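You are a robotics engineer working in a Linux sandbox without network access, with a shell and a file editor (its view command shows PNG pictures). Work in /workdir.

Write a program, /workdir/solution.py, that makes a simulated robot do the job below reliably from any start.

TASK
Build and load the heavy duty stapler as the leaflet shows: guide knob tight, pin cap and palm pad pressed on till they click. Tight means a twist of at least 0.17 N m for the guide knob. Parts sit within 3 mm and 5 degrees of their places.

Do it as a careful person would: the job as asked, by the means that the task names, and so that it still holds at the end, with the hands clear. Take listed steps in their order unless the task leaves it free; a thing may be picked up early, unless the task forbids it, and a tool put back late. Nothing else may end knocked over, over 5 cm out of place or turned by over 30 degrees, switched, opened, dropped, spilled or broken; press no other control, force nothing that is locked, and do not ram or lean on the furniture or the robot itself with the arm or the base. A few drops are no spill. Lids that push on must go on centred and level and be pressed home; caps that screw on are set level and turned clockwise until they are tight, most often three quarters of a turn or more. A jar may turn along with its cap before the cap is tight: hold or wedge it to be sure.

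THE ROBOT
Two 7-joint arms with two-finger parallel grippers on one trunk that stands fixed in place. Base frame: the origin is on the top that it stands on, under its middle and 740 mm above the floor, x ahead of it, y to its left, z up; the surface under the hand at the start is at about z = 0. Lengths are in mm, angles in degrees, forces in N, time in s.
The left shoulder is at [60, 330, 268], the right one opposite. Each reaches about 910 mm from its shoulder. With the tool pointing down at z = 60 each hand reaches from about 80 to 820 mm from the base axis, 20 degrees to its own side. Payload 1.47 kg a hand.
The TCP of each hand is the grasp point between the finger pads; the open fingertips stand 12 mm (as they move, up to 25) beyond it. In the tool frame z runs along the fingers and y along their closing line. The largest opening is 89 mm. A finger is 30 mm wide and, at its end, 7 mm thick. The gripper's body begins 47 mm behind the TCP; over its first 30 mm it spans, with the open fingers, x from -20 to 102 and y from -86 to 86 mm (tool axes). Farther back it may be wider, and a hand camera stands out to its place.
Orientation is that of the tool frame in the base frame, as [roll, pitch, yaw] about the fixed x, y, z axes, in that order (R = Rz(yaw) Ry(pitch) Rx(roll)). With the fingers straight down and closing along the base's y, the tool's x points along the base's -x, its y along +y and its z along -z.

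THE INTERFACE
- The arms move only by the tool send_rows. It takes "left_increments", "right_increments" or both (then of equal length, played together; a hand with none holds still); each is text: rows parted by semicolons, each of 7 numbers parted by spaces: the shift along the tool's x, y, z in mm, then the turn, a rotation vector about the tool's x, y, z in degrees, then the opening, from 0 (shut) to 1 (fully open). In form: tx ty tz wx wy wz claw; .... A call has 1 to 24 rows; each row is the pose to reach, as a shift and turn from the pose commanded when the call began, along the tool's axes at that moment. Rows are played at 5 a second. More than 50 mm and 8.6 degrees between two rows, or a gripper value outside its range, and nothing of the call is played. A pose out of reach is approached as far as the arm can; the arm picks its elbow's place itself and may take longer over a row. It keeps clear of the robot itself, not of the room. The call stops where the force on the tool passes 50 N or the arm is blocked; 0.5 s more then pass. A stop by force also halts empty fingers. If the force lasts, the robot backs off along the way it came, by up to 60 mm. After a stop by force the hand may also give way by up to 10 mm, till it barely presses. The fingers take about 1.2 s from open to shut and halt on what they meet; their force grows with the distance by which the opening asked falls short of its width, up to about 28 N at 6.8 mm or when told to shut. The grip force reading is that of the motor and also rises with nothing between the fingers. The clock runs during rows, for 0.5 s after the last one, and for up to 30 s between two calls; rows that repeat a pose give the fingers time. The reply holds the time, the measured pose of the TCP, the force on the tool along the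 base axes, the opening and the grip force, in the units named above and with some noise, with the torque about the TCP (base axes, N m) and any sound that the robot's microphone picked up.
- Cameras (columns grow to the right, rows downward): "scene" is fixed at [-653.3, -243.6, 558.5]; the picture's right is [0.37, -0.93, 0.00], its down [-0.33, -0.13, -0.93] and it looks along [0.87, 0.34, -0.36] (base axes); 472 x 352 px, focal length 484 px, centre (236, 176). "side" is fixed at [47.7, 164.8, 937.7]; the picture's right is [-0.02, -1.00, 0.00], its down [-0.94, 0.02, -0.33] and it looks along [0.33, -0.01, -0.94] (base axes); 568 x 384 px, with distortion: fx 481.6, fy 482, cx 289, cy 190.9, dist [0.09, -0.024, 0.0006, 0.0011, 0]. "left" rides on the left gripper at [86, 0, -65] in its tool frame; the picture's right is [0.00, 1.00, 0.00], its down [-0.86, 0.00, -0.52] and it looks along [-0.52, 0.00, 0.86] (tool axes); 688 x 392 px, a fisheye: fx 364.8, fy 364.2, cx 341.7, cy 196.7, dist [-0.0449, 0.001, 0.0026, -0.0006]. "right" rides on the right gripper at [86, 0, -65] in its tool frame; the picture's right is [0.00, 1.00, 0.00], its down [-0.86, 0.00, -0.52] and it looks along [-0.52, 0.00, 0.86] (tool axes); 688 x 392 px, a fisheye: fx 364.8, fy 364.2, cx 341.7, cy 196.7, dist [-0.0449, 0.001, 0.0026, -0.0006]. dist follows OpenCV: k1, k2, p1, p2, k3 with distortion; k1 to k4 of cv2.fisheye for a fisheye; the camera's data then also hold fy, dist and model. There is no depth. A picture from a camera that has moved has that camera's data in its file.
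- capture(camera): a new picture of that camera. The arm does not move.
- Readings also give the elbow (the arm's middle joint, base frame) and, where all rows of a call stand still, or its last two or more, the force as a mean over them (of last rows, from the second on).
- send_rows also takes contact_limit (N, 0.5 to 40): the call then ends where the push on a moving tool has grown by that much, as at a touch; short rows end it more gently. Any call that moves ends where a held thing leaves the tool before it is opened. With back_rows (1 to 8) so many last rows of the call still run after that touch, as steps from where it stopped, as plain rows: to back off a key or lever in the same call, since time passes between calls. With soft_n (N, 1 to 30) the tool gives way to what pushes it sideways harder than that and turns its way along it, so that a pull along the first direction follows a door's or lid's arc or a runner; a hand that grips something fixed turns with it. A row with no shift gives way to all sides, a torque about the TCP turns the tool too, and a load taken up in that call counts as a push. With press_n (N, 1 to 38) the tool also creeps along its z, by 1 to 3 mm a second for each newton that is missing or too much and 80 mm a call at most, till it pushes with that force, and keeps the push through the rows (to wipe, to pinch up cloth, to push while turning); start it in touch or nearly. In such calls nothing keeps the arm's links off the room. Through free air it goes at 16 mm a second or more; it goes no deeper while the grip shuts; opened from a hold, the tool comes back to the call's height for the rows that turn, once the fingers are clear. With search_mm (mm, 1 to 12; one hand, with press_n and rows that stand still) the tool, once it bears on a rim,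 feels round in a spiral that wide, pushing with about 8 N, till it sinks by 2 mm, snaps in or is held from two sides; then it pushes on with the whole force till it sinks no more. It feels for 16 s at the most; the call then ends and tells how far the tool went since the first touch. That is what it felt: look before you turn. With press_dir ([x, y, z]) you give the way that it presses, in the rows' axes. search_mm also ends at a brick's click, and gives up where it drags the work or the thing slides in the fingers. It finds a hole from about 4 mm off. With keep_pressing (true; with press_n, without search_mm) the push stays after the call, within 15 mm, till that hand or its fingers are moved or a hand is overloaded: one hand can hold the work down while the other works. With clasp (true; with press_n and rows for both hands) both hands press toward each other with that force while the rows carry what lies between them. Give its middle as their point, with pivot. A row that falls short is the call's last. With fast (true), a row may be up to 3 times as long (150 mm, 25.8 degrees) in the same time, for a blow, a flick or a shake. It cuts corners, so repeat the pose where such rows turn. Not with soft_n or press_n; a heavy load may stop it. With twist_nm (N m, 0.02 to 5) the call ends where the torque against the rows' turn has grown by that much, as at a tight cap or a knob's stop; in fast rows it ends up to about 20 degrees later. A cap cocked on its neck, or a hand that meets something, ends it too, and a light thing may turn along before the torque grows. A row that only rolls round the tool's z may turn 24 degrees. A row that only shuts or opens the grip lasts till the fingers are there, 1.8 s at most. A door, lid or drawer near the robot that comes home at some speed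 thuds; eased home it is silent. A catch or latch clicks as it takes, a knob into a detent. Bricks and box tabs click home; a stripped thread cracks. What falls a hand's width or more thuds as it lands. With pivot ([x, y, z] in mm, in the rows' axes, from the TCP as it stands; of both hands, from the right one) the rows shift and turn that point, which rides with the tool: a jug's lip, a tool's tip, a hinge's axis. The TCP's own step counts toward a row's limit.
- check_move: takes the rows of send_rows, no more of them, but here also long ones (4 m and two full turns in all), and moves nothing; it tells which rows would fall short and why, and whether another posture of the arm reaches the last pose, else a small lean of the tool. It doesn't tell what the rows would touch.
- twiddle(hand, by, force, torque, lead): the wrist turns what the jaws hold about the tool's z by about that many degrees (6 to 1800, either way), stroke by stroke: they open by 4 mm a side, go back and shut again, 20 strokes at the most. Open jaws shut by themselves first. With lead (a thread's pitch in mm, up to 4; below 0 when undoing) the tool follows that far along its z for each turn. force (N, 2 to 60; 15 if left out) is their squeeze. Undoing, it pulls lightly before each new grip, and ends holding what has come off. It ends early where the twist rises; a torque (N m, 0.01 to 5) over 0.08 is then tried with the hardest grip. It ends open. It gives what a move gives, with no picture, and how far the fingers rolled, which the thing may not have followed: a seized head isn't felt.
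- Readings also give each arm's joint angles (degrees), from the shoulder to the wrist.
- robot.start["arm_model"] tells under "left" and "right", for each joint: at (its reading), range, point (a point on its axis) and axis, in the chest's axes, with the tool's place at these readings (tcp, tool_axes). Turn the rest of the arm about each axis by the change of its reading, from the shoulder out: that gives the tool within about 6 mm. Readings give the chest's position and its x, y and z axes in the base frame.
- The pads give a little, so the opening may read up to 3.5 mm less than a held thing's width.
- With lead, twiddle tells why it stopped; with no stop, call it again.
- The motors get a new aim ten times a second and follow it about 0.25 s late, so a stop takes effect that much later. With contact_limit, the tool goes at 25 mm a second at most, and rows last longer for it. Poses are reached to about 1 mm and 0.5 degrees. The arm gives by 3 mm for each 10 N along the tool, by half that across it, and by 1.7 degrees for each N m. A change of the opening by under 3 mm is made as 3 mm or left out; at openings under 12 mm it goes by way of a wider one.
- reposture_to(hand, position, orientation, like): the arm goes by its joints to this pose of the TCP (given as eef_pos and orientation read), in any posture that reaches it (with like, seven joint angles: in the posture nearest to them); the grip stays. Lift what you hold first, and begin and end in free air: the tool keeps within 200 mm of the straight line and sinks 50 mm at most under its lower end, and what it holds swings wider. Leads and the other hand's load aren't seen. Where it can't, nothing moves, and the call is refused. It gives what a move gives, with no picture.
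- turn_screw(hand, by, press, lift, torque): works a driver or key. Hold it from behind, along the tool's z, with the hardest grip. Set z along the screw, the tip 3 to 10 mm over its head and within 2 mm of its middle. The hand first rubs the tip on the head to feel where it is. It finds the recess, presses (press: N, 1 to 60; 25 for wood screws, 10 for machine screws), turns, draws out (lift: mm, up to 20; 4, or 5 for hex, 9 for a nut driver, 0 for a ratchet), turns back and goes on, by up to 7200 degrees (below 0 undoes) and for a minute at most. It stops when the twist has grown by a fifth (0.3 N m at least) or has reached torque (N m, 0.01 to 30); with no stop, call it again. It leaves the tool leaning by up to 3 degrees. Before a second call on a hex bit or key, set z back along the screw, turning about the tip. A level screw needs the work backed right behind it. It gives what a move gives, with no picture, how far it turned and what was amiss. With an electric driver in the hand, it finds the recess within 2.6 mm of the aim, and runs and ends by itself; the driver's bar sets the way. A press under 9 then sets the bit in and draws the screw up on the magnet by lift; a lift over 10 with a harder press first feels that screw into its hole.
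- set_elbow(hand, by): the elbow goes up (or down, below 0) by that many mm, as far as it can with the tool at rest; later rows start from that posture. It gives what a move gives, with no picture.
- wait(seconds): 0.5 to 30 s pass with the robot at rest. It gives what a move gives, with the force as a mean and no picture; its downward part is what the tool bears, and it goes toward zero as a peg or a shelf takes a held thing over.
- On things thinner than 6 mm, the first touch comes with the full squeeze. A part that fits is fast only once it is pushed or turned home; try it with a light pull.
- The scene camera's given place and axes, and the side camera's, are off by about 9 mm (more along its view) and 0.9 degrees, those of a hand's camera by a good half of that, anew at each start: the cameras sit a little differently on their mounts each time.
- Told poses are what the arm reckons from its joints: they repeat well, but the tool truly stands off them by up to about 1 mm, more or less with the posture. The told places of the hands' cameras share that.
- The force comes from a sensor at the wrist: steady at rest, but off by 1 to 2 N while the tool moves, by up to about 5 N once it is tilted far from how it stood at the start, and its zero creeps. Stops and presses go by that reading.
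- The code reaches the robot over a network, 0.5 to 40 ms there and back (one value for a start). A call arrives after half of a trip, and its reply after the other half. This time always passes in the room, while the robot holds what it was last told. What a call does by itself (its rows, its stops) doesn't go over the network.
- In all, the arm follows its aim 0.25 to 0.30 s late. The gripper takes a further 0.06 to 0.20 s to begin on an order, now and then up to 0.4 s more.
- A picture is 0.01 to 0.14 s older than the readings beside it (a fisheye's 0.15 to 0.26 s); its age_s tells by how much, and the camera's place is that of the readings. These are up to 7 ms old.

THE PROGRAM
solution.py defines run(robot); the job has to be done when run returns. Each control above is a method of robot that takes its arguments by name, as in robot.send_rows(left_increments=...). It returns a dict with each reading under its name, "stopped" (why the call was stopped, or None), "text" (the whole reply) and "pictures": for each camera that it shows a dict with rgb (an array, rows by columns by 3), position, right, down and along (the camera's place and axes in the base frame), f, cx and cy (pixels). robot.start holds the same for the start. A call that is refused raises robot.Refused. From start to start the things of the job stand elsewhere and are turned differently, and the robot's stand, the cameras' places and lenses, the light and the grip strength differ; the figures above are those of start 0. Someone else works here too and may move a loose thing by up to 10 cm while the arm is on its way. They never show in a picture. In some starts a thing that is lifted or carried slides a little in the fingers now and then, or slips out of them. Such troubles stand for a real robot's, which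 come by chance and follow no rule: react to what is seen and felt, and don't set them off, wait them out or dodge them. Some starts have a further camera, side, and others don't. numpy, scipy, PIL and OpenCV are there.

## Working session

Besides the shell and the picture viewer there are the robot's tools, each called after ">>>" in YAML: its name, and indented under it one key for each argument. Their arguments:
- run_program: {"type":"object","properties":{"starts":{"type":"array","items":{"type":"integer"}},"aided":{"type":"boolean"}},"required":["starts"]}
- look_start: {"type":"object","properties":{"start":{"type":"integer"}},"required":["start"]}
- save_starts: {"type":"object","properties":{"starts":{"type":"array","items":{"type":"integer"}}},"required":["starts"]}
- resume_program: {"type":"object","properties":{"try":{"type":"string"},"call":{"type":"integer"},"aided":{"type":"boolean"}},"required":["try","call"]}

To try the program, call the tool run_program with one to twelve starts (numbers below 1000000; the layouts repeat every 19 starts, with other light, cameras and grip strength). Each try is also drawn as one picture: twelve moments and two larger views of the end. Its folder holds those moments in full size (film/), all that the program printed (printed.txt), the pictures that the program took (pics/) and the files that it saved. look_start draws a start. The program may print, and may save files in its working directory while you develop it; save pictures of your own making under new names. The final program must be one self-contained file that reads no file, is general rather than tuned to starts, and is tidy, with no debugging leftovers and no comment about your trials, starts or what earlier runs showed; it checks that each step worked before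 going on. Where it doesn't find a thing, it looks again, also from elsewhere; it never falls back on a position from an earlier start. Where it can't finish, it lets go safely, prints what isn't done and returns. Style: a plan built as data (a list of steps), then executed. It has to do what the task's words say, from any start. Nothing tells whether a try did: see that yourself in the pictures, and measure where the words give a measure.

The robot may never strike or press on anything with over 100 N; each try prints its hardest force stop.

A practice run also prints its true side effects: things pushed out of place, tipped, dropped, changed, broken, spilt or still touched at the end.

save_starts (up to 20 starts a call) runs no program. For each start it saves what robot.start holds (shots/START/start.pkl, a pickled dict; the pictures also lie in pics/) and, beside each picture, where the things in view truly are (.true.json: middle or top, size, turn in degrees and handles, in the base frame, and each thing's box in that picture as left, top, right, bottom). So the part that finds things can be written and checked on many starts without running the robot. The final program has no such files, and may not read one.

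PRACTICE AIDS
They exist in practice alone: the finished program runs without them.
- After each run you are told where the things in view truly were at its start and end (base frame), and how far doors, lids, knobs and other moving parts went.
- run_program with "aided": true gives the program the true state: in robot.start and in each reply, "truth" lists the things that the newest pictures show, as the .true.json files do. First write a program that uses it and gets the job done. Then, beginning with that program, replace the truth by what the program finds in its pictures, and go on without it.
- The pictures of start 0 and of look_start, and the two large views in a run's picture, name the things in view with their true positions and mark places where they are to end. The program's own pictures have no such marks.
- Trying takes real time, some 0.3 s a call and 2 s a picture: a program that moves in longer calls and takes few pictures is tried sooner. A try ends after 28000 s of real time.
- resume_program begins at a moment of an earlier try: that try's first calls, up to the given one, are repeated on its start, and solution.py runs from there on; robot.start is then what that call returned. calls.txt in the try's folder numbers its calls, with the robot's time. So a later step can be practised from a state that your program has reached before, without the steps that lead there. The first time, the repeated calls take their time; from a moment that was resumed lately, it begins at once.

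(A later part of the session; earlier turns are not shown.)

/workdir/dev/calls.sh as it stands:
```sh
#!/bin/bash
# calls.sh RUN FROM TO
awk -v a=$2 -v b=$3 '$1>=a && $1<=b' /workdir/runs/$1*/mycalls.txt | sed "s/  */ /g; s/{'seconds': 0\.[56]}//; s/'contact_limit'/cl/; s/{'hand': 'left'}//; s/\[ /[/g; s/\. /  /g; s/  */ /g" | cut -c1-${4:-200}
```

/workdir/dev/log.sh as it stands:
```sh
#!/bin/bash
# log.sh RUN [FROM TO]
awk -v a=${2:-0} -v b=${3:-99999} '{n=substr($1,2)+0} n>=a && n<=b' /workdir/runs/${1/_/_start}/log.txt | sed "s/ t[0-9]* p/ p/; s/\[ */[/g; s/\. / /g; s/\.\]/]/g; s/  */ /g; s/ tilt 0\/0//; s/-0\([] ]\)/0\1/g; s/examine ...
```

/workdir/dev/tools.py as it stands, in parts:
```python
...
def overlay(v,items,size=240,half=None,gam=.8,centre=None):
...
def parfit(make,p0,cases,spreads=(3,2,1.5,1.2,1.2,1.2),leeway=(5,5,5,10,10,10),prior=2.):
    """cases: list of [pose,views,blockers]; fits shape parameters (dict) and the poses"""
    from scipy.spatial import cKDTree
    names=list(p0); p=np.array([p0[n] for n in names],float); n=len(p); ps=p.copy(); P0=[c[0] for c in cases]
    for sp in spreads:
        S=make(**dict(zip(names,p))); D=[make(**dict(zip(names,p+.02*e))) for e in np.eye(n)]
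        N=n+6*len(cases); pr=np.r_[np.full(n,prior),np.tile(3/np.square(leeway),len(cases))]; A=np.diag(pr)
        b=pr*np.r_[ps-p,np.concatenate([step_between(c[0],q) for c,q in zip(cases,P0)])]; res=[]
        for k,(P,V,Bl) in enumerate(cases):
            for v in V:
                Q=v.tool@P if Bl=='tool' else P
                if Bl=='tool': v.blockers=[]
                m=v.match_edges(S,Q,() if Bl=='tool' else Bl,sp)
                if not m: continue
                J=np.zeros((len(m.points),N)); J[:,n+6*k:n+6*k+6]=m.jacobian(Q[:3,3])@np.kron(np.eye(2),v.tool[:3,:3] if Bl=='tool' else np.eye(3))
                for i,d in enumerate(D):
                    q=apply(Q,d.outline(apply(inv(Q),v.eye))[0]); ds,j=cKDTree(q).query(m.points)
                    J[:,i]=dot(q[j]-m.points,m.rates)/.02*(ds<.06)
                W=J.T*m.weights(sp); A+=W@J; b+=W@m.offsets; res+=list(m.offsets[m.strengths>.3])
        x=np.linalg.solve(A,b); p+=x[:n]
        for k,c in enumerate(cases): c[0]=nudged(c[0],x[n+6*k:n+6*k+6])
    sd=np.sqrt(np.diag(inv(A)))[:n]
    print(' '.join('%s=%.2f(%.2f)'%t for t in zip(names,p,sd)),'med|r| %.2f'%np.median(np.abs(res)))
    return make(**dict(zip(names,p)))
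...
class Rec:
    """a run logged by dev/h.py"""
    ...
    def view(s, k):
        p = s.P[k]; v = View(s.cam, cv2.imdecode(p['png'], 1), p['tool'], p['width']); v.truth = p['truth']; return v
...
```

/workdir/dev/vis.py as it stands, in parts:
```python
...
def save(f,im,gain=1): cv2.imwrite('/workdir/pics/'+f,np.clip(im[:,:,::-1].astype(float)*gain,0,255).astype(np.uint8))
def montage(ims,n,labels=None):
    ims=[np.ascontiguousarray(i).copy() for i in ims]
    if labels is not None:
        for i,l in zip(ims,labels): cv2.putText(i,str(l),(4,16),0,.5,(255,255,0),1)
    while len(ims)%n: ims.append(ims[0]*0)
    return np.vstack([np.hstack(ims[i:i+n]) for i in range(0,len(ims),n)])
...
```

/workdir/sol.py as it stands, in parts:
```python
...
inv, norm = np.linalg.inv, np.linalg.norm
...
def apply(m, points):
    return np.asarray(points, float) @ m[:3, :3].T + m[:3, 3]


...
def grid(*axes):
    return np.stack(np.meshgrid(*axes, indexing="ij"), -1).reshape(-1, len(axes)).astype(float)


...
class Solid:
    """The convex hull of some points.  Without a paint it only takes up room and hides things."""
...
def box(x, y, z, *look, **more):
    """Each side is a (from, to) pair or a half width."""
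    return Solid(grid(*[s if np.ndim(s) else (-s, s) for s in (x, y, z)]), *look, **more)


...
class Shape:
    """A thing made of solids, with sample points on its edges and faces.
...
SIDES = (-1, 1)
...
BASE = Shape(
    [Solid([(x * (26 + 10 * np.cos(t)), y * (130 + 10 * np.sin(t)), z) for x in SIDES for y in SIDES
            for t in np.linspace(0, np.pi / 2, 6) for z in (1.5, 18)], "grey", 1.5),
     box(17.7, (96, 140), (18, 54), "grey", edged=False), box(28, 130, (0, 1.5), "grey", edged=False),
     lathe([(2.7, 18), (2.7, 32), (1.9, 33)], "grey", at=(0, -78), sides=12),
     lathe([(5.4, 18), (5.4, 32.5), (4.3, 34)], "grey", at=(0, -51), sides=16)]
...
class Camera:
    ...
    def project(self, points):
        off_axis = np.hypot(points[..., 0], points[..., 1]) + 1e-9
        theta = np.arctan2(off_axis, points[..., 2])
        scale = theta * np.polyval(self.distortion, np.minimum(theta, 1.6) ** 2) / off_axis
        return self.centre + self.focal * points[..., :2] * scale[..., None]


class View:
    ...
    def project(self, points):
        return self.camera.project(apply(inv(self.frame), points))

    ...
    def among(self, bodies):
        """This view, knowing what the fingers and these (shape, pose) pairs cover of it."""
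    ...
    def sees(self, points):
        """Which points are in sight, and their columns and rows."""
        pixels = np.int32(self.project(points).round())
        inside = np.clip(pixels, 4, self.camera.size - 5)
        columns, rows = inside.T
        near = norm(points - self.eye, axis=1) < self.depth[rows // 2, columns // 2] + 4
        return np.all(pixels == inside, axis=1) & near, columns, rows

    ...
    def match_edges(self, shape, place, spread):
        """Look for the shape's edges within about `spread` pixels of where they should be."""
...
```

>>> run_program:
  starts: [0,1,2,3,4,7,10,16]
  aided: true

```text
start 0: the program ran to its end; ended at 1269 s after 862 calls; force stops 0; side effects: none; picture: runs/029_start0/film.png
truly, at the start (base frame, mm): stapler base middle [352.0, 133.0, 42.0], turned -131.0 degrees; anvil middle [396.0, 464.0, 5.0], turned -57.0 degrees; paper guide middle [557.0, 270.0, 23.0], turned -135.0 degrees; return spring middle [537.0, 162.0, 9.0], turned -134.0 degrees; staple magazine middle [243.0, 51.0, 30.0], turned -135.0 degrees; copper staple strip middle [516.0, 354.0, 18.0], turned -135.0 degrees; copper staple strip middle [505.0, 416.0, 16.0], turned -33.0 degrees; sprung pusher middle [506.0, 280.0, 19.0], turned 144.0 degrees; stapler lever middle [196.0, 9.0, 48.0], turned -135.0 degrees; hinge pin middle [383.0, 333.0, 24.0], turned -45.0 degrees; guide knob middle [453.0, 162.0, 20.0], turned 78.0 degrees; pin cap middle [424.0, 222.0, 16.0], turned -135.0 degrees; palm pad middle [432.0, 296.0, 16.0], turned 84.0 degrees; stapler leaflet middle [550.0, -52.0, 133.0], turned -134.0 degrees; long parts board middle [223.0, 32.0, 13.0], turned -135.0 degrees; small parts board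 middle [460.0, 297.0, 13.0], turned -135.0 degrees
truly, at the end (base frame, mm): stapler base middle [353.0, 133.0, 42.0], turned -131.0 degrees; anvil middle [259.0, 214.0, 23.0], turned 50.0 degrees; paper guide middle [294.0, 184.0, 23.0], turned -131.0 degrees; return spring middle [314.0, 166.0, 36.0], turned -64.0 degrees; staple magazine middle [353.0, 132.0, 68.0], turned -131.0 degrees; copper staple strip middle [516.0, 354.0, 18.0], turned -135.0 degrees; copper staple strip middle [505.0, 416.0, 16.0], turned -33.0 degrees; sprung pusher middle [506.0, 280.0, 19.0], turned 144.0 degrees; stapler lever middle [196.0, 9.0, 48.0], turned -135.0 degrees; hinge pin middle [383.0, 333.0, 24.0], turned -45.0 degrees; guide knob middle [294.0, 184.0, 35.0], turned 55.0 degrees; pin cap middle [424.0, 222.0, 16.0], turned -135.0 degrees; palm pad middle [432.0, 296.0, 16.0], turned 84.0 degrees; long parts board middle [223.0, 32.0, 13.0], turned -135.0 degrees; small parts board middle [460.0, 297.0, 13.0], turned -135.0 degrees; stapler leaflet middle [550.0, -52.0, 133.0], turned -134.0 degrees
#510 return spring: it slipped out of the fingers
#649 magazine: it is not seen in its place
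#767 magazine: it is not seen in its place
#854 magazine: it catches 3 mm short
#862 FAILED magazine
#862 t1269 pics 104 real 1916 cpu 207

start 1: the program ran to its end; ended at 1275 s after 883 calls; force stops 0; side effects: none; picture: runs/029_start1/film.png
truly, at the start (base frame, mm): stapler base middle [331.0, 127.0, 42.0], turned -138.0 degrees; anvil middle [511.0, 464.0, 5.0], turned -98.0 degrees; paper guide middle [590.0, 289.0, 20.0], turned -10.0 degrees; return spring middle [537.0, 239.0, 26.0], turned -167.0 degrees; staple magazine middle [243.0, 51.0, 30.0], turned -135.0 degrees; copper staple strip middle [562.0, 368.0, 6.0], turned -147.0 degrees; copper staple strip middle [480.0, 391.0, 18.0], turned -65.0 degrees; sprung pusher middle [457.0, 176.0, 18.0], turned 165.0 degrees; stapler lever middle [196.0, 9.0, 48.0], turned -135.0 degrees; hinge pin middle [383.0, 333.0, 24.0], turned -45.0 degrees; guide knob middle [495.0, 341.0, 20.0], turned 111.0 degrees; pin cap middle [448.0, 239.0, 16.0], turned -108.0 degrees; palm pad middle [386.0, 263.0, 16.0], turned -135.0 degrees; stapler leaflet middle [505.0, -81.0, 133.0], turned -139.0 degrees; small parts board middle [460.0, 297.0, 13.0], turned -135.0 degrees; long parts board middle [223.0, 32.0, 13.0], turned -135.0 degrees
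truly, at the end (base frame, mm): stapler base middle [331.0, 127.0, 42.0], turned -138.0 degrees; anvil middle [248.0, 218.0, 23.0], turned -138.0 degrees; paper guide middle [279.0, 184.0, 23.0], turned -138.0 degrees; return spring middle [297.0, 165.0, 36.0], turned 143.0 degrees; staple magazine middle [331.0, 126.0, 64.0], turned -137.0 degrees; copper staple strip middle [265.0, 198.0, 67.0], turned -137.0 degrees; copper staple strip middle [296.0, 164.0, 67.0], turned -137.0 degrees; sprung pusher middle [336.0, 121.0, 67.0], turned -138.0 degrees; stapler lever middle [330.0, 129.0, 89.0], turned -137.0 degrees; hinge pin middle [409.0, 38.0, 68.0], turned 133.0 degrees; guide knob middle [279.0, 184.0, 35.0], turned 90.0 degrees; pin cap middle [448.0, 239.0, 16.0], turned -108.0 degrees; palm pad middle [386.0, 263.0, 16.0], turned -135.0 degrees; small parts board middle [460.0, 297.0, 13.0], turned -135.0 degrees; stapler leaflet middle [505.0, -81.0, 133.0], turned -139.0 degrees; long parts board middle [223.0, 32.0, 13.0], turned -135.0 degrees
#825 pin cap: it is no longer where it was
#853 pin cap: it is no longer where it was
#881 pin cap: it is no longer where it was
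#883 FAILED pin cap
#883 t1275 pics 117 real 1777 cpu 177

start 2: the program ran to its end; ended at 1788 s after 1212 calls; force stops 0; side effects: none; picture: runs/029_start2/film.png
truly, at the start (base frame, mm): stapler base middle [337.0, 124.0, 42.0], turned -130.0 degrees; anvil middle [424.0, 430.0, 12.0], turned 124.0 degrees; paper guide middle [626.0, 290.0, 14.0], turned 74.0 degrees; return spring middle [505.0, 181.0, 26.0], turned -168.0 degrees; staple magazine middle [243.0, 51.0, 30.0], turned -135.0 degrees; copper staple strip middle [556.0, 343.0, 18.0], turned -43.0 degrees; copper staple strip middle [482.0, 320.0, 18.0], turned -135.0 degrees; sprung pusher middle [445.0, 283.0, 19.0], turned -135.0 degrees; stapler lever middle [196.0, 9.0, 48.0], turned -135.0 degrees; hinge pin middle [383.0, 333.0, 24.0], turned -45.0 degrees; guide knob middle [437.0, 153.0, 11.0], turned 172.0 degrees; pin cap middle [418.0, 207.0, 16.0], turned 142.0 degrees; palm pad middle [386.0, 263.0, 16.0], turned -135.0 degrees; stapler leaflet middle [536.0, -58.0, 133.0], turned -135.0 degrees; long parts board middle [223.0, 32.0, 13.0], turned -135.0 degrees; small parts board middle [460.0, 297.0, 13.0], turned -135.0 degrees
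truly, at the end (base frame, mm): stapler base middle [337.0, 124.0, 42.0], turned -130.0 degrees; anvil middle [243.0, 204.0, 23.0], turned -130.0 degrees; paper guide middle [278.0, 174.0, 23.0], turned -130.0 degrees; return spring middle [299.0, 156.0, 36.0], turned 161.0 degrees; staple magazine middle [338.0, 123.0, 64.0], turned -130.0 degrees; copper staple strip middle [298.0, 157.0, 67.0], turned -130.0 degrees; copper staple strip middle [263.0, 186.0, 67.0], turned -130.0 degrees; sprung pusher middle [343.0, 119.0, 67.0], turned -130.0 degrees; stapler lever middle [336.0, 125.0, 89.0], turned -130.0 degrees; hinge pin middle [426.0, 46.0, 68.0], turned -41.0 degrees; guide knob middle [278.0, 174.0, 35.0], turned -132.0 degrees; pin cap middle [448.0, 72.0, 68.0], turned -41.0 degrees; palm pad middle [386.0, 263.0, 16.0], turned -135.0 degrees; long parts board middle [223.0, 32.0, 13.0], turned -135.0 degrees; stapler leaflet middle [536.0, -58.0, 133.0], turned -135.0 degrees
#579 magazine: it is not seen in its place
#1006 pin cap: it is not seen in its place
#1136 pin cap: it is not to be seen
#1209 pin cap: the camera cannot get near
#1211 FAILED pin cap
#1211 t1788 pics 175 real 2561 cpu 251

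start 3: the program ran to its end; ended at 919 s after 669 calls; force stops 0; side effects: none; picture: runs/029_start3/film.png
truly, at the start (base frame, mm): stapler base middle [354.0, 145.0, 42.0], turned -136.0 degrees; anvil middle [423.0, 489.0, 5.0], turned -147.0 degrees; paper guide middle [586.0, 300.0, 20.0], turned -55.0 degrees; return spring middle [504.0, 217.0, 26.0], turned -135.0 degrees; staple magazine middle [243.0, 51.0, 30.0], turned -135.0 degrees; copper staple strip middle [520.0, 380.0, 18.0], turned 123.0 degrees; copper staple strip middle [416.0, 197.0, 18.0], turned 104.0 degrees; sprung pusher middle [445.0, 283.0, 19.0], turned -135.0 degrees; stapler lever middle [196.0, 9.0, 48.0], turned -135.0 degrees; hinge pin middle [383.0, 333.0, 24.0], turned -45.0 degrees; guide knob middle [467.0, 180.0, 20.0], turned -135.0 degrees; pin cap middle [460.0, 367.0, 16.0], turned -174.0 degrees; palm pad middle [386.0, 263.0, 16.0], turned -135.0 degrees; stapler leaflet middle [499.0, -90.0, 133.0], turned -137.0 degrees; long parts board middle [223.0, 32.0, 13.0], turned -135.0 degrees; small parts board middle [460.0, 297.0, 13.0], turned -135.0 degrees
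truly, at the end (base frame, mm): stapler base middle [354.0, 145.0, 42.0], turned -136.0 degrees; anvil middle [269.0, 234.0, 23.0], turned -136.0 degrees; paper guide middle [301.0, 202.0, 23.0], turned -136.0 degrees; return spring middle [319.0, 182.0, 36.0], turned 173.0 degrees; staple magazine middle [245.0, 48.0, 30.0], turned -135.0 degrees; copper staple strip middle [520.0, 380.0, 18.0], turned 123.0 degrees; copper staple strip middle [416.0, 197.0, 18.0], turned 104.0 degrees; sprung pusher middle [445.0, 283.0, 19.0], turned -135.0 degrees; stapler lever middle [196.0, 9.0, 48.0], turned -135.0 degrees; hinge pin middle [383.0, 333.0, 24.0], turned -45.0 degrees; guide knob middle [300.0, 201.0, 35.0], turned -164.0 degrees; pin cap middle [460.0, 367.0, 16.0], turned -174.0 degrees; palm pad middle [386.0, 263.0, 16.0], turned -135.0 degrees; long parts board middle [223.0, 32.0, 13.0], turned -135.0 degrees; stapler leaflet middle [499.0, -90.0, 133.0], turned -137.0 degrees; small parts board middle [460.0, 297.0, 13.0], turned -135.0 degrees
#545 magazine: it catches 4 mm short
#569 magazine: there is no room to take it
#661 magazine: it catches 4 mm short
#669 FAILED magazine
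#669 t919 pics 65 real 1470 cpu 146

start 4: the program ran to its end; ended at 1329 s after 937 calls; force stops 0; side effects: none; picture: runs/029_start4/film.png
truly, at the start (base frame, mm): stapler base middle [347.0, 152.0, 42.0], turned -128.0 degrees; anvil middle [423.0, 493.0, 5.0], turned -99.0 degrees; paper guide middle [596.0, 303.0, 19.0], turned 73.0 degrees; return spring middle [504.0, 217.0, 26.0], turned -135.0 degrees; staple magazine middle [243.0, 51.0, 30.0], turned -135.0 degrees; copper staple strip middle [471.0, 386.0, 18.0], turned 165.0 degrees; copper staple strip middle [462.0, 317.0, 18.0], turned 37.0 degrees; sprung pusher middle [520.0, 342.0, 19.0], turned 60.0 degrees; stapler lever middle [196.0, 9.0, 48.0], turned -135.0 degrees; hinge pin middle [383.0, 333.0, 24.0], turned -45.0 degrees; guide knob middle [496.0, 161.0, 12.0], turned -34.0 degrees; pin cap middle [517.0, 270.0, 16.0], turned 168.0 degrees; palm pad middle [402.0, 264.0, 16.0], turned 44.0 degrees; stapler leaflet middle [518.0, -64.0, 133.0], turned -135.0 degrees; long parts board middle [223.0, 32.0, 13.0], turned -135.0 degrees; small parts board middle [460.0, 297.0, 13.0], turned -135.0 degrees
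truly, at the end (base frame, mm): stapler base middle [347.0, 152.0, 42.0], turned -128.0 degrees; anvil middle [250.0, 228.0, 23.0], turned -128.0 degrees; paper guide middle [286.0, 200.0, 23.0], turned -128.0 degrees; return spring middle [307.0, 183.0, 36.0], turned -169.0 degrees; staple magazine middle [348.0, 151.0, 64.0], turned -128.0 degrees; copper staple strip middle [306.0, 184.0, 67.0], turned 52.0 degrees; copper staple strip middle [271.0, 212.0, 67.0], turned 52.0 degrees; sprung pusher middle [353.0, 147.0, 67.0], turned -128.0 degrees; stapler lever middle [345.0, 153.0, 89.0], turned -128.0 degrees; hinge pin middle [438.0, 77.0, 68.0], turned -38.0 degrees; guide knob middle [286.0, 200.0, 35.0], turned -58.0 degrees; pin cap middle [459.0, 104.0, 68.0], turned 142.0 degrees; palm pad middle [253.0, 225.0, 121.0], turned 52.0 degrees; small parts board middle [459.0, 297.0, 13.0], turned -135.0 degrees; long parts board middle [223.0, 32.0, 13.0], turned -135.0 degrees; stapler leaflet middle [518.0, -64.0, 133.0], turned -135.0 degrees
#937 ALL DONE
#937 t1329 pics 113 real 2008 cpu 172

start 7: the program ran to its end; ended at 1152 s after 779 calls; force stops 0; side effects: none; picture: runs/029_start7/film.png
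truly, at the start (base frame, mm): stapler base middle [339.0, 119.0, 42.0], turned -137.0 degrees; anvil middle [464.0, 462.0, 10.0], turned -167.0 degrees; paper guide middle [537.0, 253.0, 23.0], turned 147.0 degrees; return spring middle [355.0, 229.0, 18.0], turned 127.0 degrees; staple magazine middle [243.0, 51.0, 30.0], turned -135.0 degrees; copper staple strip middle [600.0, 293.0, 18.0], turned -169.0 degrees; copper staple strip middle [463.0, 339.0, 18.0], turned -60.0 degrees; sprung pusher middle [545.0, 371.0, 16.0], turned -19.0 degrees; stapler lever middle [196.0, 9.0, 48.0], turned -135.0 degrees; hinge pin middle [383.0, 333.0, 24.0], turned -45.0 degrees; guide knob middle [417.0, 178.0, 12.0], turned -140.0 degrees; pin cap middle [485.0, 228.0, 16.0], turned -20.0 degrees; palm pad middle [414.0, 293.0, 16.0], turned 81.0 degrees; stapler leaflet middle [551.0, -35.0, 133.0], turned -133.0 degrees; long parts board middle [223.0, 32.0, 13.0], turned -135.0 degrees; small parts board middle [460.0, 297.0, 13.0], turned -135.0 degrees
truly, at the end (base frame, mm): stapler base middle [339.0, 119.0, 42.0], turned -137.0 degrees; anvil middle [254.0, 210.0, 23.0], turned -137.0 degrees; paper guide middle [286.0, 175.0, 23.0], turned -137.0 degrees; return spring middle [305.0, 156.0, 36.0], turned 66.0 degrees; staple magazine middle [523.0, 551.0, 14.0], turned 91.0 degrees; copper staple strip middle [600.0, 293.0, 18.0], turned -169.0 degrees; copper staple strip middle [463.0, 339.0, 18.0], turned -60.0 degrees; sprung pusher middle [545.0, 371.0, 16.0], turned -19.0 degrees; stapler lever middle [196.0, 9.0, 48.0], turned -135.0 degrees; hinge pin middle [383.0, 333.0, 24.0], turned -45.0 degrees; guide knob middle [286.0, 176.0, 35.0],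 turned -165.0 degrees; pin cap middle [485.0, 228.0, 16.0], turned -20.0 degrees; palm pad middle [414.0, 293.0, 16.0], turned 81.0 degrees; small parts board middle [460.0, 297.0, 13.0], turned -135.0 degrees
#85 anvil: there is no room to take it
#103 anvil: there is no room to take it
#635 magazine: it is not seen in its place
#721 magazine: it is not seen in its place
#777 magazine: it slipped out of the fingers
#779 FAILED magazine
#779 t1152 pics 104 real 1762 cpu 269

start 10: the program ran to its end; ended at 1697 s after 1157 calls; force stops 0; side effects: none; picture: runs/029_start10/film.png
truly, at the start (base frame, mm): stapler base middle [337.0, 129.0, 42.0], turned -138.0 degrees; anvil middle [490.0, 473.0, 5.0], turned -68.0 degrees; paper guide middle [557.0, 270.0, 23.0], turned -135.0 degrees; return spring middle [504.0, 217.0, 26.0], turned -135.0 degrees; staple magazine middle [243.0, 51.0, 30.0], turned -135.0 degrees; copper staple strip middle [540.0, 340.0, 18.0], turned 129.0 degrees; copper staple strip middle [467.0, 368.0, 18.0], turned 101.0 degrees; sprung pusher middle [445.0, 283.0, 19.0], turned -135.0 degrees; stapler lever middle [196.0, 9.0, 48.0], turned -135.0 degrees; hinge pin middle [383.0, 333.0, 24.0], turned -45.0 degrees; guide knob middle [399.0, 146.0, 12.0], turned -53.0 degrees; pin cap middle [497.0, 295.0, 16.0], turned 71.0 degrees; palm pad middle [386.0, 263.0, 16.0], turned -135.0 degrees; stapler leaflet middle [504.0, -80.0, 133.0], turned -136.0 degrees; long parts board middle [223.0, 32.0, 13.0], turned -135.0 degrees; small parts board middle [460.0, 297.0, 13.0], turned -135.0 degrees
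truly, at the end (base frame, mm): stapler base middle [337.0, 129.0, 42.0], turned -138.0 degrees; anvil middle [253.0, 220.0, 23.0], turned 43.0 degrees; paper guide middle [285.0, 186.0, 23.0], turned -138.0 degrees; return spring middle [303.0, 166.0, 36.0], turned 170.0 degrees; staple magazine middle [338.0, 128.0, 64.0], turned -138.0 degrees; copper staple strip middle [302.0, 167.0, 67.0], turned 42.0 degrees; copper staple strip middle [271.0, 200.0, 67.0], turned 42.0 degrees; sprung pusher middle [342.0, 123.0, 67.0], turned -137.0 degrees; stapler lever middle [336.0, 131.0, 89.0], turned -138.0 degrees; hinge pin middle [415.0, 40.0, 68.0], turned -48.0 degrees; guide knob middle [284.0, 186.0, 35.0], turned -137.0 degrees; pin cap middle [435.0, 91.0, 10.0], turned -137.0 degrees; palm pad middle [386.0, 263.0, 16.0], turned -135.0 degrees; stapler leaflet middle [504.0, -80.0, 133.0], turned -136.0 degrees; long parts board middle [223.0, 32.0, 13.0], turned -135.0 degrees; small parts board middle [460.0, 297.0, 13.0], turned -135.0 degrees
#229 guide knob: it slipped out of the fingers
#659 magazine: it is not seen in its place
#1028 pin cap: it is no longer where it was
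#1108 pin cap: it slipped out of the fingers
#1154 pin cap: there is no room to take it
#1156 FAILED pin cap
#1156 t1697 pics 155 real 2352 cpu 219

start 16: the program ran to its end; ended at 1331 s after 947 calls; force stops 0; side effects: none; picture: runs/029_start16/film.png
truly, at the start (base frame, mm): stapler base middle [336.0, 128.0, 42.0], turned -132.0 degrees; anvil middle [458.0, 500.0, 5.0], turned -26.0 degrees; paper guide middle [550.0, 257.0, 23.0], turned -131.0 degrees; return spring middle [437.0, 319.0, 26.0], turned 57.0 degrees; staple magazine middle [243.0, 51.0, 30.0], turned -135.0 degrees; copper staple strip middle [466.0, 275.0, 18.0], turned 155.0 degrees; copper staple strip middle [526.0, 292.0, 18.0], turned -37.0 degrees; sprung pusher middle [469.0, 376.0, 19.0], turned 149.0 degrees; stapler lever middle [196.0, 9.0, 48.0], turned -135.0 degrees; hinge pin middle [372.0, 306.0, 24.0], turned -41.0 degrees; guide knob middle [467.0, 160.0, 20.0], turned -131.0 degrees; pin cap middle [422.0, 199.0, 16.0], turned -131.0 degrees; palm pad middle [380.0, 237.0, 16.0], turned -131.0 degrees; stapler leaflet middle [542.0, -44.0, 133.0], turned -135.0 degrees; small parts board middle [451.0, 276.0, 13.0], turned -131.0 degrees; long parts board middle [223.0, 32.0, 13.0], turned -135.0 degrees
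truly, at the end (base frame, mm): stapler base middle [336.0, 128.0, 42.0], turned -132.0 degrees; anvil middle [244.0, 211.0, 23.0], turned 48.0 degrees; paper guide middle [278.0, 180.0, 23.0], turned -132.0 degrees; return spring middle [297.0, 162.0, 36.0], turned 24.0 degrees; staple magazine middle [336.0, 128.0, 64.0], turned -132.0 degrees; copper staple strip middle [296.0, 163.0, 67.0], turned 49.0 degrees; copper staple strip middle [262.0, 193.0, 67.0], turned -132.0 degrees; sprung pusher middle [340.0, 124.0, 67.0], turned -132.0 degrees; stapler lever middle [334.0, 130.0, 89.0], turned -132.0 degrees; hinge pin middle [422.0, 48.0, 68.0], turned -42.0 degrees; guide knob middle [278.0, 180.0, 35.0], turned -156.0 degrees; pin cap middle [445.0, 73.0, 68.0], turned -42.0 degrees; palm pad middle [246.0, 208.0, 121.0], turned -124.0 degrees; long parts board middle [223.0, 32.0, 13.0], turned -135.0 degrees; small parts board middle [451.0, 276.0, 13.0], turned -131.0 degrees; stapler leaflet middle [542.0, -44.0, 133.0], turned -135.0 degrees
#947 ALL DONE
#947 t1331 pics 117 real 2062 cpu 178
```

```bash
cd /workdir; sort -k3 -n /tmp/mem.txt | tail -1; cp -r src /workdir/dev/src_029; dev/log.sh 029_0 560 862 | grep -v " base -"; dev/log.sh 029_3 470 575 | grep -v " base -"; dev/log.sh 029_7 590 779 | grep -v " base -"
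```

```text
Mem:            3984        2159        1698          13         355        1824
#572 p71 load slid 0.0 err[0.5 0.3 0.4] tilt 0/180 w17.5
#574 p71 adv at [-0.4 -0.1 0.3]
#595 p74 ex return spring 0.42 [40 0 0] [-340 104.3 36.3] err[0.1 0.4 0.3] tilt 0/180 HOME [-0.3 -0.3 0.5] 0.9
#595 p74 STEP 4 magazine
#613 p77 ex magazine 1.03 [57 86 0] [-207.7 136.5 29.5] err[0.2 0.7 -0.5] 
#613 p77 grasp c11 w22/36 f90 l-10>f93 l-10
#625 p79 load slid 0.7 err[-0.4 0.6 0.4] w22.0
#627 p79 adv at [0 0.7 0 ]
#628 p79 adv at [0.6 0.1 0.2]
#649 p82 ex magazine 0.60 [47 39 5] [-342 155.1 62.5] err[0.9 0.2 -1.5] HOME [1 -0.8 -1.4] 179.7
#649 p82 PRINT magazine: it is not seen in its place
#666 p85 ex magazine 0.61 [47 40 5] [-342.2 154.6 62.7] err[0.7 -0.2 -1.3] HOME [0.8 -1.3 -1.1] 179.7
#666 p85 grasp None
#666 p85 grasp c2 w22/36 f94 l0>f135 l0
#698 p89 ex magazine 0.85 [42 87 4] [-751.9 172.6 14.6] err[8.3 -7.7 0.6] tilt 0/2 
#698 p89 grasp None
#698 p89 grasp c0 w22/36 f135 l0>f135 l0
#729 p93 ex magazine 1.03 [63 90 1] [-769 188.8 13.9] err[-0.4 0 -0.1] tilt 2/2 
#729 p93 grasp c2 w22/36 f135 l-2>f93 l0
#743 p95 load slid 0.7 err[-0.5 0.6 0.1] tilt 1/1 w22.0
#745 p95 adv at [-0.3 -0.3 0 ]
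#746 p95 adv at [-0.3 -0.4 1.1]
#767 p98 ex magazine 0.60 [50 30 9] [-344.3 168.8 63.6] err[-0.7 13.2 -0.4] HOME [-0.2 13.1 -0.6] 0.2
#767 p98 PRINT magazine: it is not seen in its place
#781 p101 ex magazine 0.60 [51 30 9] [-344.2 169.9 62.8] err[-0.5 14.4 -1.2] HOME [0.1 14.2 -1.4] 0.2
#781 p101 grasp c3 w22/36 f93 l0>f93 l0
#794 p103 load slid 0.9 err[-1.4 14.5 -0.3] w22.0
#796 p103 adv at [0.3 -0.3 0.2]
#799 p104 load slid 0.5 err[-1 14.8 2.4] tilt 0/2 w22.0
#854 p104 PRINT magazine: it catches 3 mm short
#862 p104 PRINT FAILED magazine
#862 p104 PRINT t1269 pics 104 real 1916 cpu 207
#481 p55 load slid 0.8 err[-0.8 0.9 0.1] w22.0
#483 p55 adv at [0.3 0 -0.2]
#486 p56 load slid 0.4 err[-1 0.8 0.2] tilt 1/1 w22.0
#545 p56 PRINT magazine: it catches 4 mm short
#569 p59 ex magazine 0.50 [27 63 4] [-193.2 134.4 13.2] err[14 -3.5 -16.8] 
#569 p59 grasp None
#569 p59 grasp None
#569 p59 PRINT magazine: there is no room to take it
#595 p78 ex magazine 0.98 [56 84 1] [-208.1 135.6 30 ] err[-0.2 -0.2 0 ] 
#595 p78 grasp c10 w22/36 f89 l0>f88 l0
#608 p80 load slid 0.6 err[-0.1 -0.2 0.5] w21.9
#610 p80 adv at [0.2 0.6 0 ]
#613 p81 load slid 0.4 err[-0.6 0 1 ] tilt 0/1 w21.9
#616 p81 adv at [-0.4 0.6 1.1]
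#635 p84 ex magazine 0.66 [47 40 1] [-324.5 136.9 63.8] err[-0.6 -20.1 -0.2] HOME [0.1 -19 -0.5] 179.8
#635 p84 PRINT magazine: it is not seen in its place
#654 p87 ex magazine 0.62 [45 36 1] [-324.5 135.2 63.8] err[-0.6 -21.8 -0.2] HOME [0.2 -20.7 -0.4] 179.8
#654 p87 grasp None
#654 p87 grasp c2 w22/36 f88 l0>f135 l0
#684 p91 ex magazine 0.87 [51 88 3] [-760.2 -19.9 15.5] err[16.2 -15.7 1.5] tilt 2/2 
#684 p91 grasp c13 w22/36 f315 l2>f88 l0
#699 p93 load slid 0.2 err[0.7 21.8 0.1] tilt 0/1 w21.9
#701 p93 adv at [-0.7 -0.2 0.2]
#702 p93 adv at [-0.1 1.2 1.7]
#721 p96 ex magazine 0.75 [56 48 0] [-324.6 134.7 64.3] err[0 -0.3 -0.7] tilt 1/1 HOME [0.1 -21.3 0.1] 179.9
#721 p96 PRINT magazine: it is not seen in its place
#737 p99 ex magazine 0.82 [56 48 0] [-324.7 134.7 64.3] err[-0.1 -0.3 -0.7] tilt 1/1 HOME [0 -21.3 0.1] 179.9
#737 p99 grasp None
#737 p99 grasp c2 w22/36 f88 l1>f135 l0
#767 p103 ex magazine 1.02 [61 91 1] [-759.9 -21.3 14.6] err[0.2 -0.8 0.6] tilt 2/2 
#767 p103 grasp c13 w22/36 f315 l-2>f88 l0
#777 p104 PRINT magazine: it slipped out of the fingers
#779 p104 PRINT FAILED magazine
#779 p104 PRINT t1152 pics 104 real 1762 cpu 269
```

```bash
cd /workdir; cat > dev/c.sh <<'E'
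#!/bin/bash
# c.sh NNN_S FROM TO : compact calls
/workdir/dev/calls.sh "${1/_/_start}/../${1/_/_start}/." $2 $3 400 2>/dev/null
E
sed -i 's#/workdir/runs/$1\*/mycalls.txt#/workdir/runs/${1/_/_start}/mycalls.txt#' dev/calls.sh
cat > dev/c.sh <<'E'
#!/bin/bash
# c.sh NNN_S FROM TO : compact calls
/workdir/dev/calls.sh $1 $2 $3 400 | sed 's/ t[0-9]* send_r//; s/ t[0-9]* / /; s/stopped in row/S/; s/j\[[^]]*\] //; s/(left hand).*//; s/-0\([] ]\)/0\1/g; s/ \]/]/g; s/\.\]/]/g' | cut -c1-${4:-130}
E
chmod +x dev/c.sh; dev/c.sh 029_3 483 520; dev/log.sh 029_3 400 481 | tail -8
```

```text
483 {cl: 4} [-352.8 152.7 93.2] f[-0.4 0.3 -2.4] t[1 -5 3] w22.0 
484 {cl: 4} [-352.9 153.2 90] f[-0.7 0.1 -2.4] t[3 -10 4] w22.0 S 4 
485 wait [-352.8 153.4 90.5] f[-0.7 0.2 -2] t[8 -6 4] w22.0 
487 [-352.8 153.9 89.8] f[-0.5 0.4 0.1] t[26 -12 2] w22.0 
488 [-352.8 153.4 88.7] f[0.7 0.9 2] t[42 -15 -6] w22.0 
489 [-353.3 153.5 87.7] f[0 -0.3 1.9] t[35 -9 9] w22.0 
490 {cl: 4} [-352.7 153.6 85.5] f[-0.4 -0.6 -1.1] t[16 -7 2] w22.0 S 3 
491 [-352.9 153.5 85.1] f[-0.1 0.7 1.1] t[20 -10 2] w22.0 
492 [-353 153.6 85.1] f[-0.1 -1.2 5.2] t[28 -10 1] w22.0 
493 [-353 152.9 85.1] f[-0.1 0.5 2.8] t[13 -10 3] w22.0 
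494 [-352.8 153.1 85.1] f[-0.5 -1.2 5.5] t[31 -7 -2] w22.0 
495 [-352.4 152.7 85] f[-1 0.1 0.4] t[24 -7 4] w22.0 
496 [-352.4 152.7 85.3] f[-0.4 0.1 -1.7] t[4 -4 1] w22.0 
497 [-352.4 152.5 88.2] f[-0.6 0.4 -2.5] t[-1 -6 3] w22.0 
498 {cl: 4} [-351.8 154.4 88.6] f[-0.3 0.2 -2.5] t[2 -4 3] w22.0 
499 {cl: 4} [-353.1 154.1 84.5] f[-0.4 0.4 -2.4] t[0 -3 3] w22.0 S 4 
500 [-352.7 154.7 88.6] f[-0.5 0.2 -2.4] t[-1 -6 3] w22.0 
501 {cl: 4} [-352.6 152.3 88.5] f[-0.5 0.3 -2.5] t[-2 -5 3] w22.0 
502 {cl: 4} [-352.5 153.1 84.9] f[-0.4 0.4 -1.7] t[-2 -1 3] w22.0 S 4 
503 [-352.3 153 88.3] f[-0.2 0.2 -2.3] t[-1 -1 2] w22.0 
504 {cl: 4} [-353.6 152 88.8] f[-0.3 0.3 -2.4] t[-1 -2 3] w22.0 
505 {cl: 4} [-353.5 152.9 84.6] f[-0.3 0.3 -2] t[-4 -3 3] w22.0 S 5 
506 [-353.8 152.9 88.1] f[-0.3 0.1 -2.5] t[0 -3 4] w22.0 
507 {cl: 4} [-354.6 152.8 88.6] f[-0.3 0.3 -2.5] t[-1 -1 3] w22.0 
508 {cl: 4} [-354.6 153.5 85.1] f[-0.3 0.1 -2.4] t[4 -2 3] w22.0 S 4 
509 [-354.5 153.4 88.5] f[-0.4 0.1 -2.5] t[2 -4 4] w22.0 
510 {cl: 4} [-354.3 154.4 88.5] f[-0.5 0.2 -2.5] t[1 -5 4] w22.0 
511 {cl: 4} [-354.5 154.2 85.1] f[-0.3 0.1 -2.4] t[3 -1 3] w22.0 S 3 
512 [-354.3 154.3 88.2] f[-0.2 0.3 -2.5] t[1 -1 3] w22.0 
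513 {cl: 4} [-353.3 155.1 88.7] f[-0.4 0.2 -2.2] t[3 -3 3] w22.0 
514 {cl: 4} [-353.1 154.9 84.7] f[-0.3 0 -1.4] t[-11 -1 3] w22.0 S 5 
515 [-353.3 154.9 87.9] f[-0.4 0.3 -2.4] t[0 -3 3] w22.0 
516 {cl: 4} [-350.4 155.1 88.7] f[-0.3 0 -2.5] t[2 -4 3] w22.0 
517 {cl: 4} [-350.9 154.9 85.4] f[-0.3 0.4 -2.5] t[-3 -1 3] w22.0 S 4 
518 [-350.2 155.1 88.3] f[-0.4 0.3 -2.5] t[-1 -4 4] w22.0 
519 {cl: 4} [-351.9 153.2 88.7] f[-0.2 0.3 -2.6] t[-2 -1 3] w22.0 
520 {cl: 4} [-351.3 153.3 85] f[-0.4 0.4 -2.4] t[1 -2 4] w22.0 S 4 
#430 p47 load slid 0.3 err[-0.7 0.5 0.6] w18.7
#432 p47 adv at [0 -0.2 -0.5]
#453 p50 base -353.42 148.93 -0.13 yaw -1.27 err[-0.6 1.1 -0.1]
#453 p50 ex return spring 0.37 [35 0 0] [-355.1 97.5 35.9] err[-0.8 0.7 -0.1] HOME [-0.5 -0.4 0 ] 0.2
#453 p50 STEP 4 magazine
#468 p53 ex magazine 1.01 [57 86 0] [-208 136.9 29.4] err[-0.1 1.1 -0.6] 
#468 p53 grasp c12 w22/36 f89 l-10>f88 l-10
#481 p55 load slid 0.8 err[-0.8 0.9 0.1] w22.0
```

```bash
cd /workdir/dev; cat > t1.py <<'E'
from tools import *
ims=[]
for d in ('029_3','029_4'):
    r=Rec(d); B=r.P[20]['places']['base']; c=apply(B,(0,118,60))
    ks=sorted([k for k in range(7,56) if r.P[k]['grasp'] is None and 'magazine' in r.P[k]['places'] and r.P[k]['places']['magazine'][2,3]<40],key=lambda k:norm((r.P[k]['tool']@r.cam.mount)[:3,3]-c))
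    n=0
    for k in ks:
        v=r.view(k)
        if v.among([]).sees(apply(B,grid([-20,20],[96,140],[54,84])))[0].all():
            ims.append(overlay(v,[(BASE,B)],400,half=55*200/norm(v.eye-c)*1.2,centre=v.project(c),gam=.5)); n+=1
            if n==3: break
save('t1.png',montage(ims,3))
E
python3 t1.py
```

```text
(no output)
```

View /workdir/pics/t1.png

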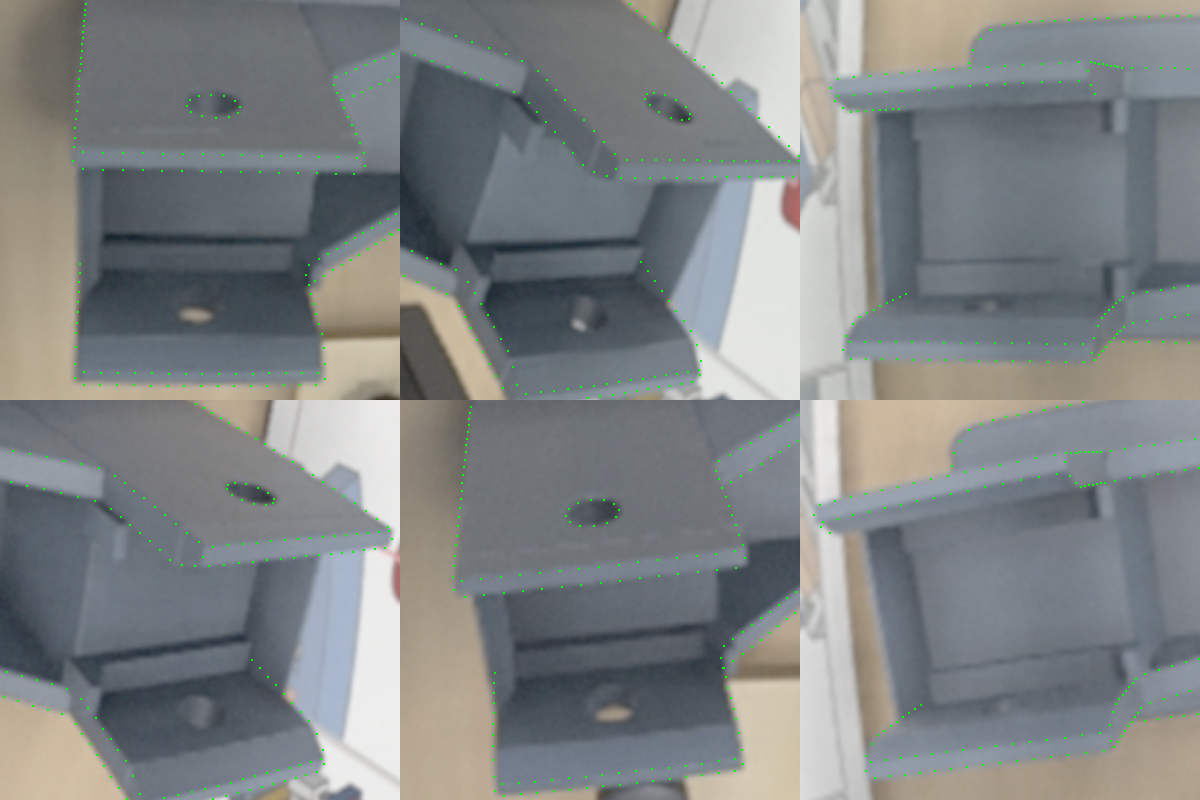

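```bash
cd /workdir/dev; python3 - <<'E'
p='tools.py'; s=open(p).read()
s=s.replace("                if Bl=='tool': v.blockers=[]\n","").replace("v.match_edges(S,Q,() if Bl=='tool' else Bl,sp)","v.match_edges(S,Q,sp)")
open(p,'w').write(s)
E
cat > t4.py <<'E'
from tools import *
def make(wy,wz,lx,lz,tx,ty,tz,sz,ci):
    so=[box(ci,(96,140),(18,sz),'grey'),box(ci,(wy,140),(sz,wz),'grey')]
    for s in SIDES: so+=[box((lx*s,ci*s),(ty,wy),(sz,lz),'grey'),box((tx*s,ci*s),(96,ty),(sz,tz),'grey'),box((ci*s,23.2*s),(96,140),(18,78),'grey'),Solid([(x*s,y,z) for x,z in ((ci,78),(23.2,78),(20.3,84),(23.2,84)) for y in (96,140)],'grey')]
    return Shape(so,spacing=1.5)
cases=[]
for d in ('029_3','029_4','029_0','029_16'):
    r=Rec(d); B=r.P[20]['places']['base']; c=apply(B,(0,118,60)); V=[]
    for k in sorted([k for k in range(7,56) if r.P[k]['grasp'] is None and 'magazine' in r.P[k]['places'] and r.P[k]['places']['magazine'][2,3]<40],key=lambda k:norm((r.P[k]['tool']@r.cam.mount)[:3,3]-c)):
        v=r.view(k).among([])
        if v.sees(apply(B,grid([-20,20],[96,140],[54,84])))[0].all(): V.append(v)
        if len(V)==6: break
    cases.append([B,V,()])
S=parfit(make,dict(wy=136,wz=64,lx=12,lz=58,tx=12,ty=99,tz=63,sz=54,ci=17.7),cases,spreads=(3,3,2,2,1.5,1.2,1.2),leeway=(.5,.5,.5,.05,.05,.1),prior=.3)
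save('t1.png',montage([overlay(v,[(S,c[0])],400,half=50*200/norm(v.eye-apply(c[0],(0,118,60))),centre=v.project(apply(c[0],(0,118,60))),gam=.5) for c in cases[:1] for v in c[1][:3]],3))
E
python3 t4.py
```

```text
wy=135.10(0.22) wz=67.42(0.07) lx=11.54(0.12) lz=57.95(0.19) tx=11.18(0.34) ty=96.13(0.10) tz=64.17(0.15) sz=53.47(0.14) ci=17.98(0.07) med|r| 0.37
```

View /workdir/pics/t1.png

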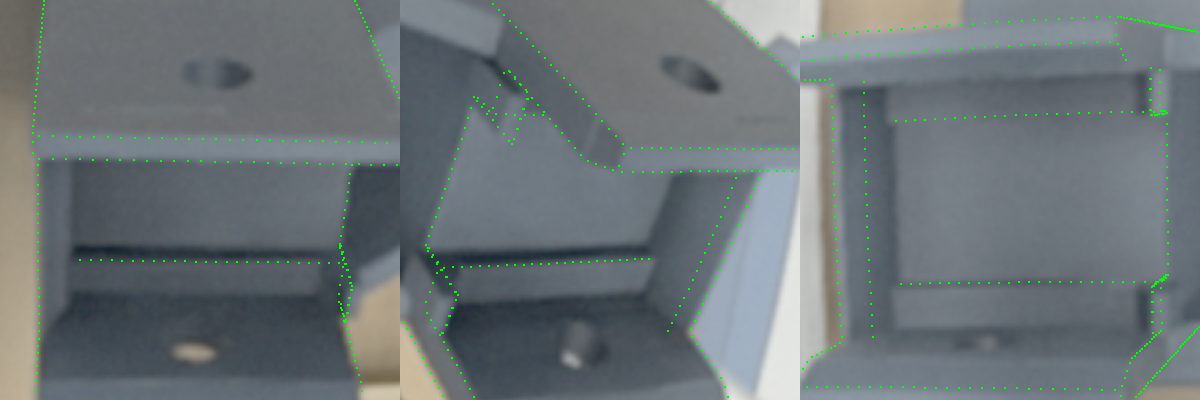

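```bash
cd /workdir; dev/log.sh 029_2 900 1211 | grep -v " base -" | tail -14; dev/log.sh 029_10 990 1160 | grep -v " base -"; dev/log.sh 029_7 60 160 | grep -v " base -"; grep -h "pin cap" runs/029_start{4,16}/log.txt | grep exam | cut -c1-140;  grep -h -A2 "examine pin cap" runs/029_start{4,16}/log.txt | grep load
```

```text
#984 p123 heard snap
#1006 p126 ex pin cap 0.31 [30 1 0] [-365.8 266.7 68.7] err[1.9 0.8 0.7] tilt 90/90 HOME [-0.2 0.5 0.3] 178.7
#1006 p126 PRINT pin cap: it is not seen in its place
#1022 p129 ex pin cap 0.34 [33 4 0] [-366.1 266.4 67.8] err[1.6 0.5 -0.2] tilt 90/90 HOME [-0.5 0.3 -0.6] 0.4
#1050 p136 survey missing ['pin cap'] cpu 215
#1081 p144 survey missing ['pin cap'] cpu 223
#1109 p151 survey missing ['pin cap'] cpu 228
#1136 p158 survey missing ['pin cap'] cpu 235
#1136 p158 PRINT pin cap: it is not to be seen
#1169 p166 survey missing ['pin cap'] cpu 242
#1197 p173 survey missing [] cpu 248
#1209 p175 PRINT pin cap: the camera cannot get near
#1211 p175 PRINT FAILED pin cap
#1211 p175 PRINT t1788 pics 175 real 2561 cpu 251
#991 p124 adv at [0.5 0 0.4]
#1006 p127 ex hinge pin 0.62 [44 43 0] [-321.4 265.8 68.5] err[0.4 0.6 0.5] tilt 90/90 HOME [0.5 0.8 0.4] 0.5
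#1006 p127 STEP 10 pin cap
#1021 p130 ex pin cap 1.09 [65 84 0] [-559.8 143.3 16.6] err[0.2 0.5 0.6] 
#1021 p130 grasp c46 w20/34 f163 l40>f165 l-51
#1028 p131 PRINT pin cap: it is no longer where it was
#1049 p134 ex pin cap -0.44 [1 -94 0] [-559.9 145.5 15.6] err[32.7 -62.3 -0.4] 
#1076 p141 survey missing [] cpu 211
#1090 p144 ex pin cap 0.98 [55 83 1] [-592.1 208.1 17 ] err[0.4 0.2 1 ] 
#1090 p144 grasp c47 w20/34 f174 l40>f165 l-51
#1108 p145 PRINT pin cap: it slipped out of the fingers
#1141 p152 survey missing [] cpu 217
#1154 p155 ex pin cap 0.83 [46 86 8] [-371.3 244.2 10 ] err[0.6 0.9 0 ] tilt 90/88 
#1154 p155 grasp None
#1154 p155 grasp None
#1154 p155 PRINT pin cap: there is no room to take it
#1156 p155 PRINT FAILED pin cap
#1156 p155 PRINT t1697 pics 155 real 2352 cpu 219
#67 p16 survey missing [] cpu 141
#85 p19 ex anvil 0.41 [27 66 26] [-567.8 339.2 13.2] err[87 337.8 3.2] tilt 90/13 
#85 p19 grasp None
#85 p19 grasp None
#85 p19 PRINT anvil: there is no room to take it
#103 p22 ex anvil 0.38 [30 49 7] [-559.3 329.7 -0.6] err[95.5 328.3 -10.6] tilt 0/13 
#103 p22 grasp None
#103 p22 grasp None
#103 p22 PRINT anvil: there is no room to take it
#122 p25 ex anvil 0.36 [14 64 16] [-572.6 348 23.2] err[82.2 346.6 13.2] tilt 90/13 
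#149 p32 survey missing [] cpu 169
#802 t1131 p100 examine pin cap 1.03 [61. 81.  0.] [-556.9  175.    17. ] err[-0.4  0.4  1. ] tilt 0/0 
#862 t1233 p105 examine pin cap 0.30 [30.  0.  0.] [-397.9  251.5   67.2] err[ 0.2  0.5 -0.8] tilt 90/90 HOME [ 0.1 -0.1 -0.7] 0.3
#792 t1109 p103 examine pin cap 1.13 [70. 82.  0.] [-439.   157.4   17. ] err[ 0.1 -0.3  1. ] tilt 0/0 
#863 t1224 p108 examine pin cap 0.36 [36.  1.  0.] [-366.3  263.1   67.8] err[ 0.   0.1 -0.2] tilt 90/90 HOME [-0.4  0.7 -0.4] 0.5
#823 t1173 p102 load slid 0.1 err[-0.2  0.3  0.1] tilt 90/90 w20.0
#813 t1153 p105 load slid 0.1 err[-1.   0.5  0.1] tilt 92/90 w19.9
```

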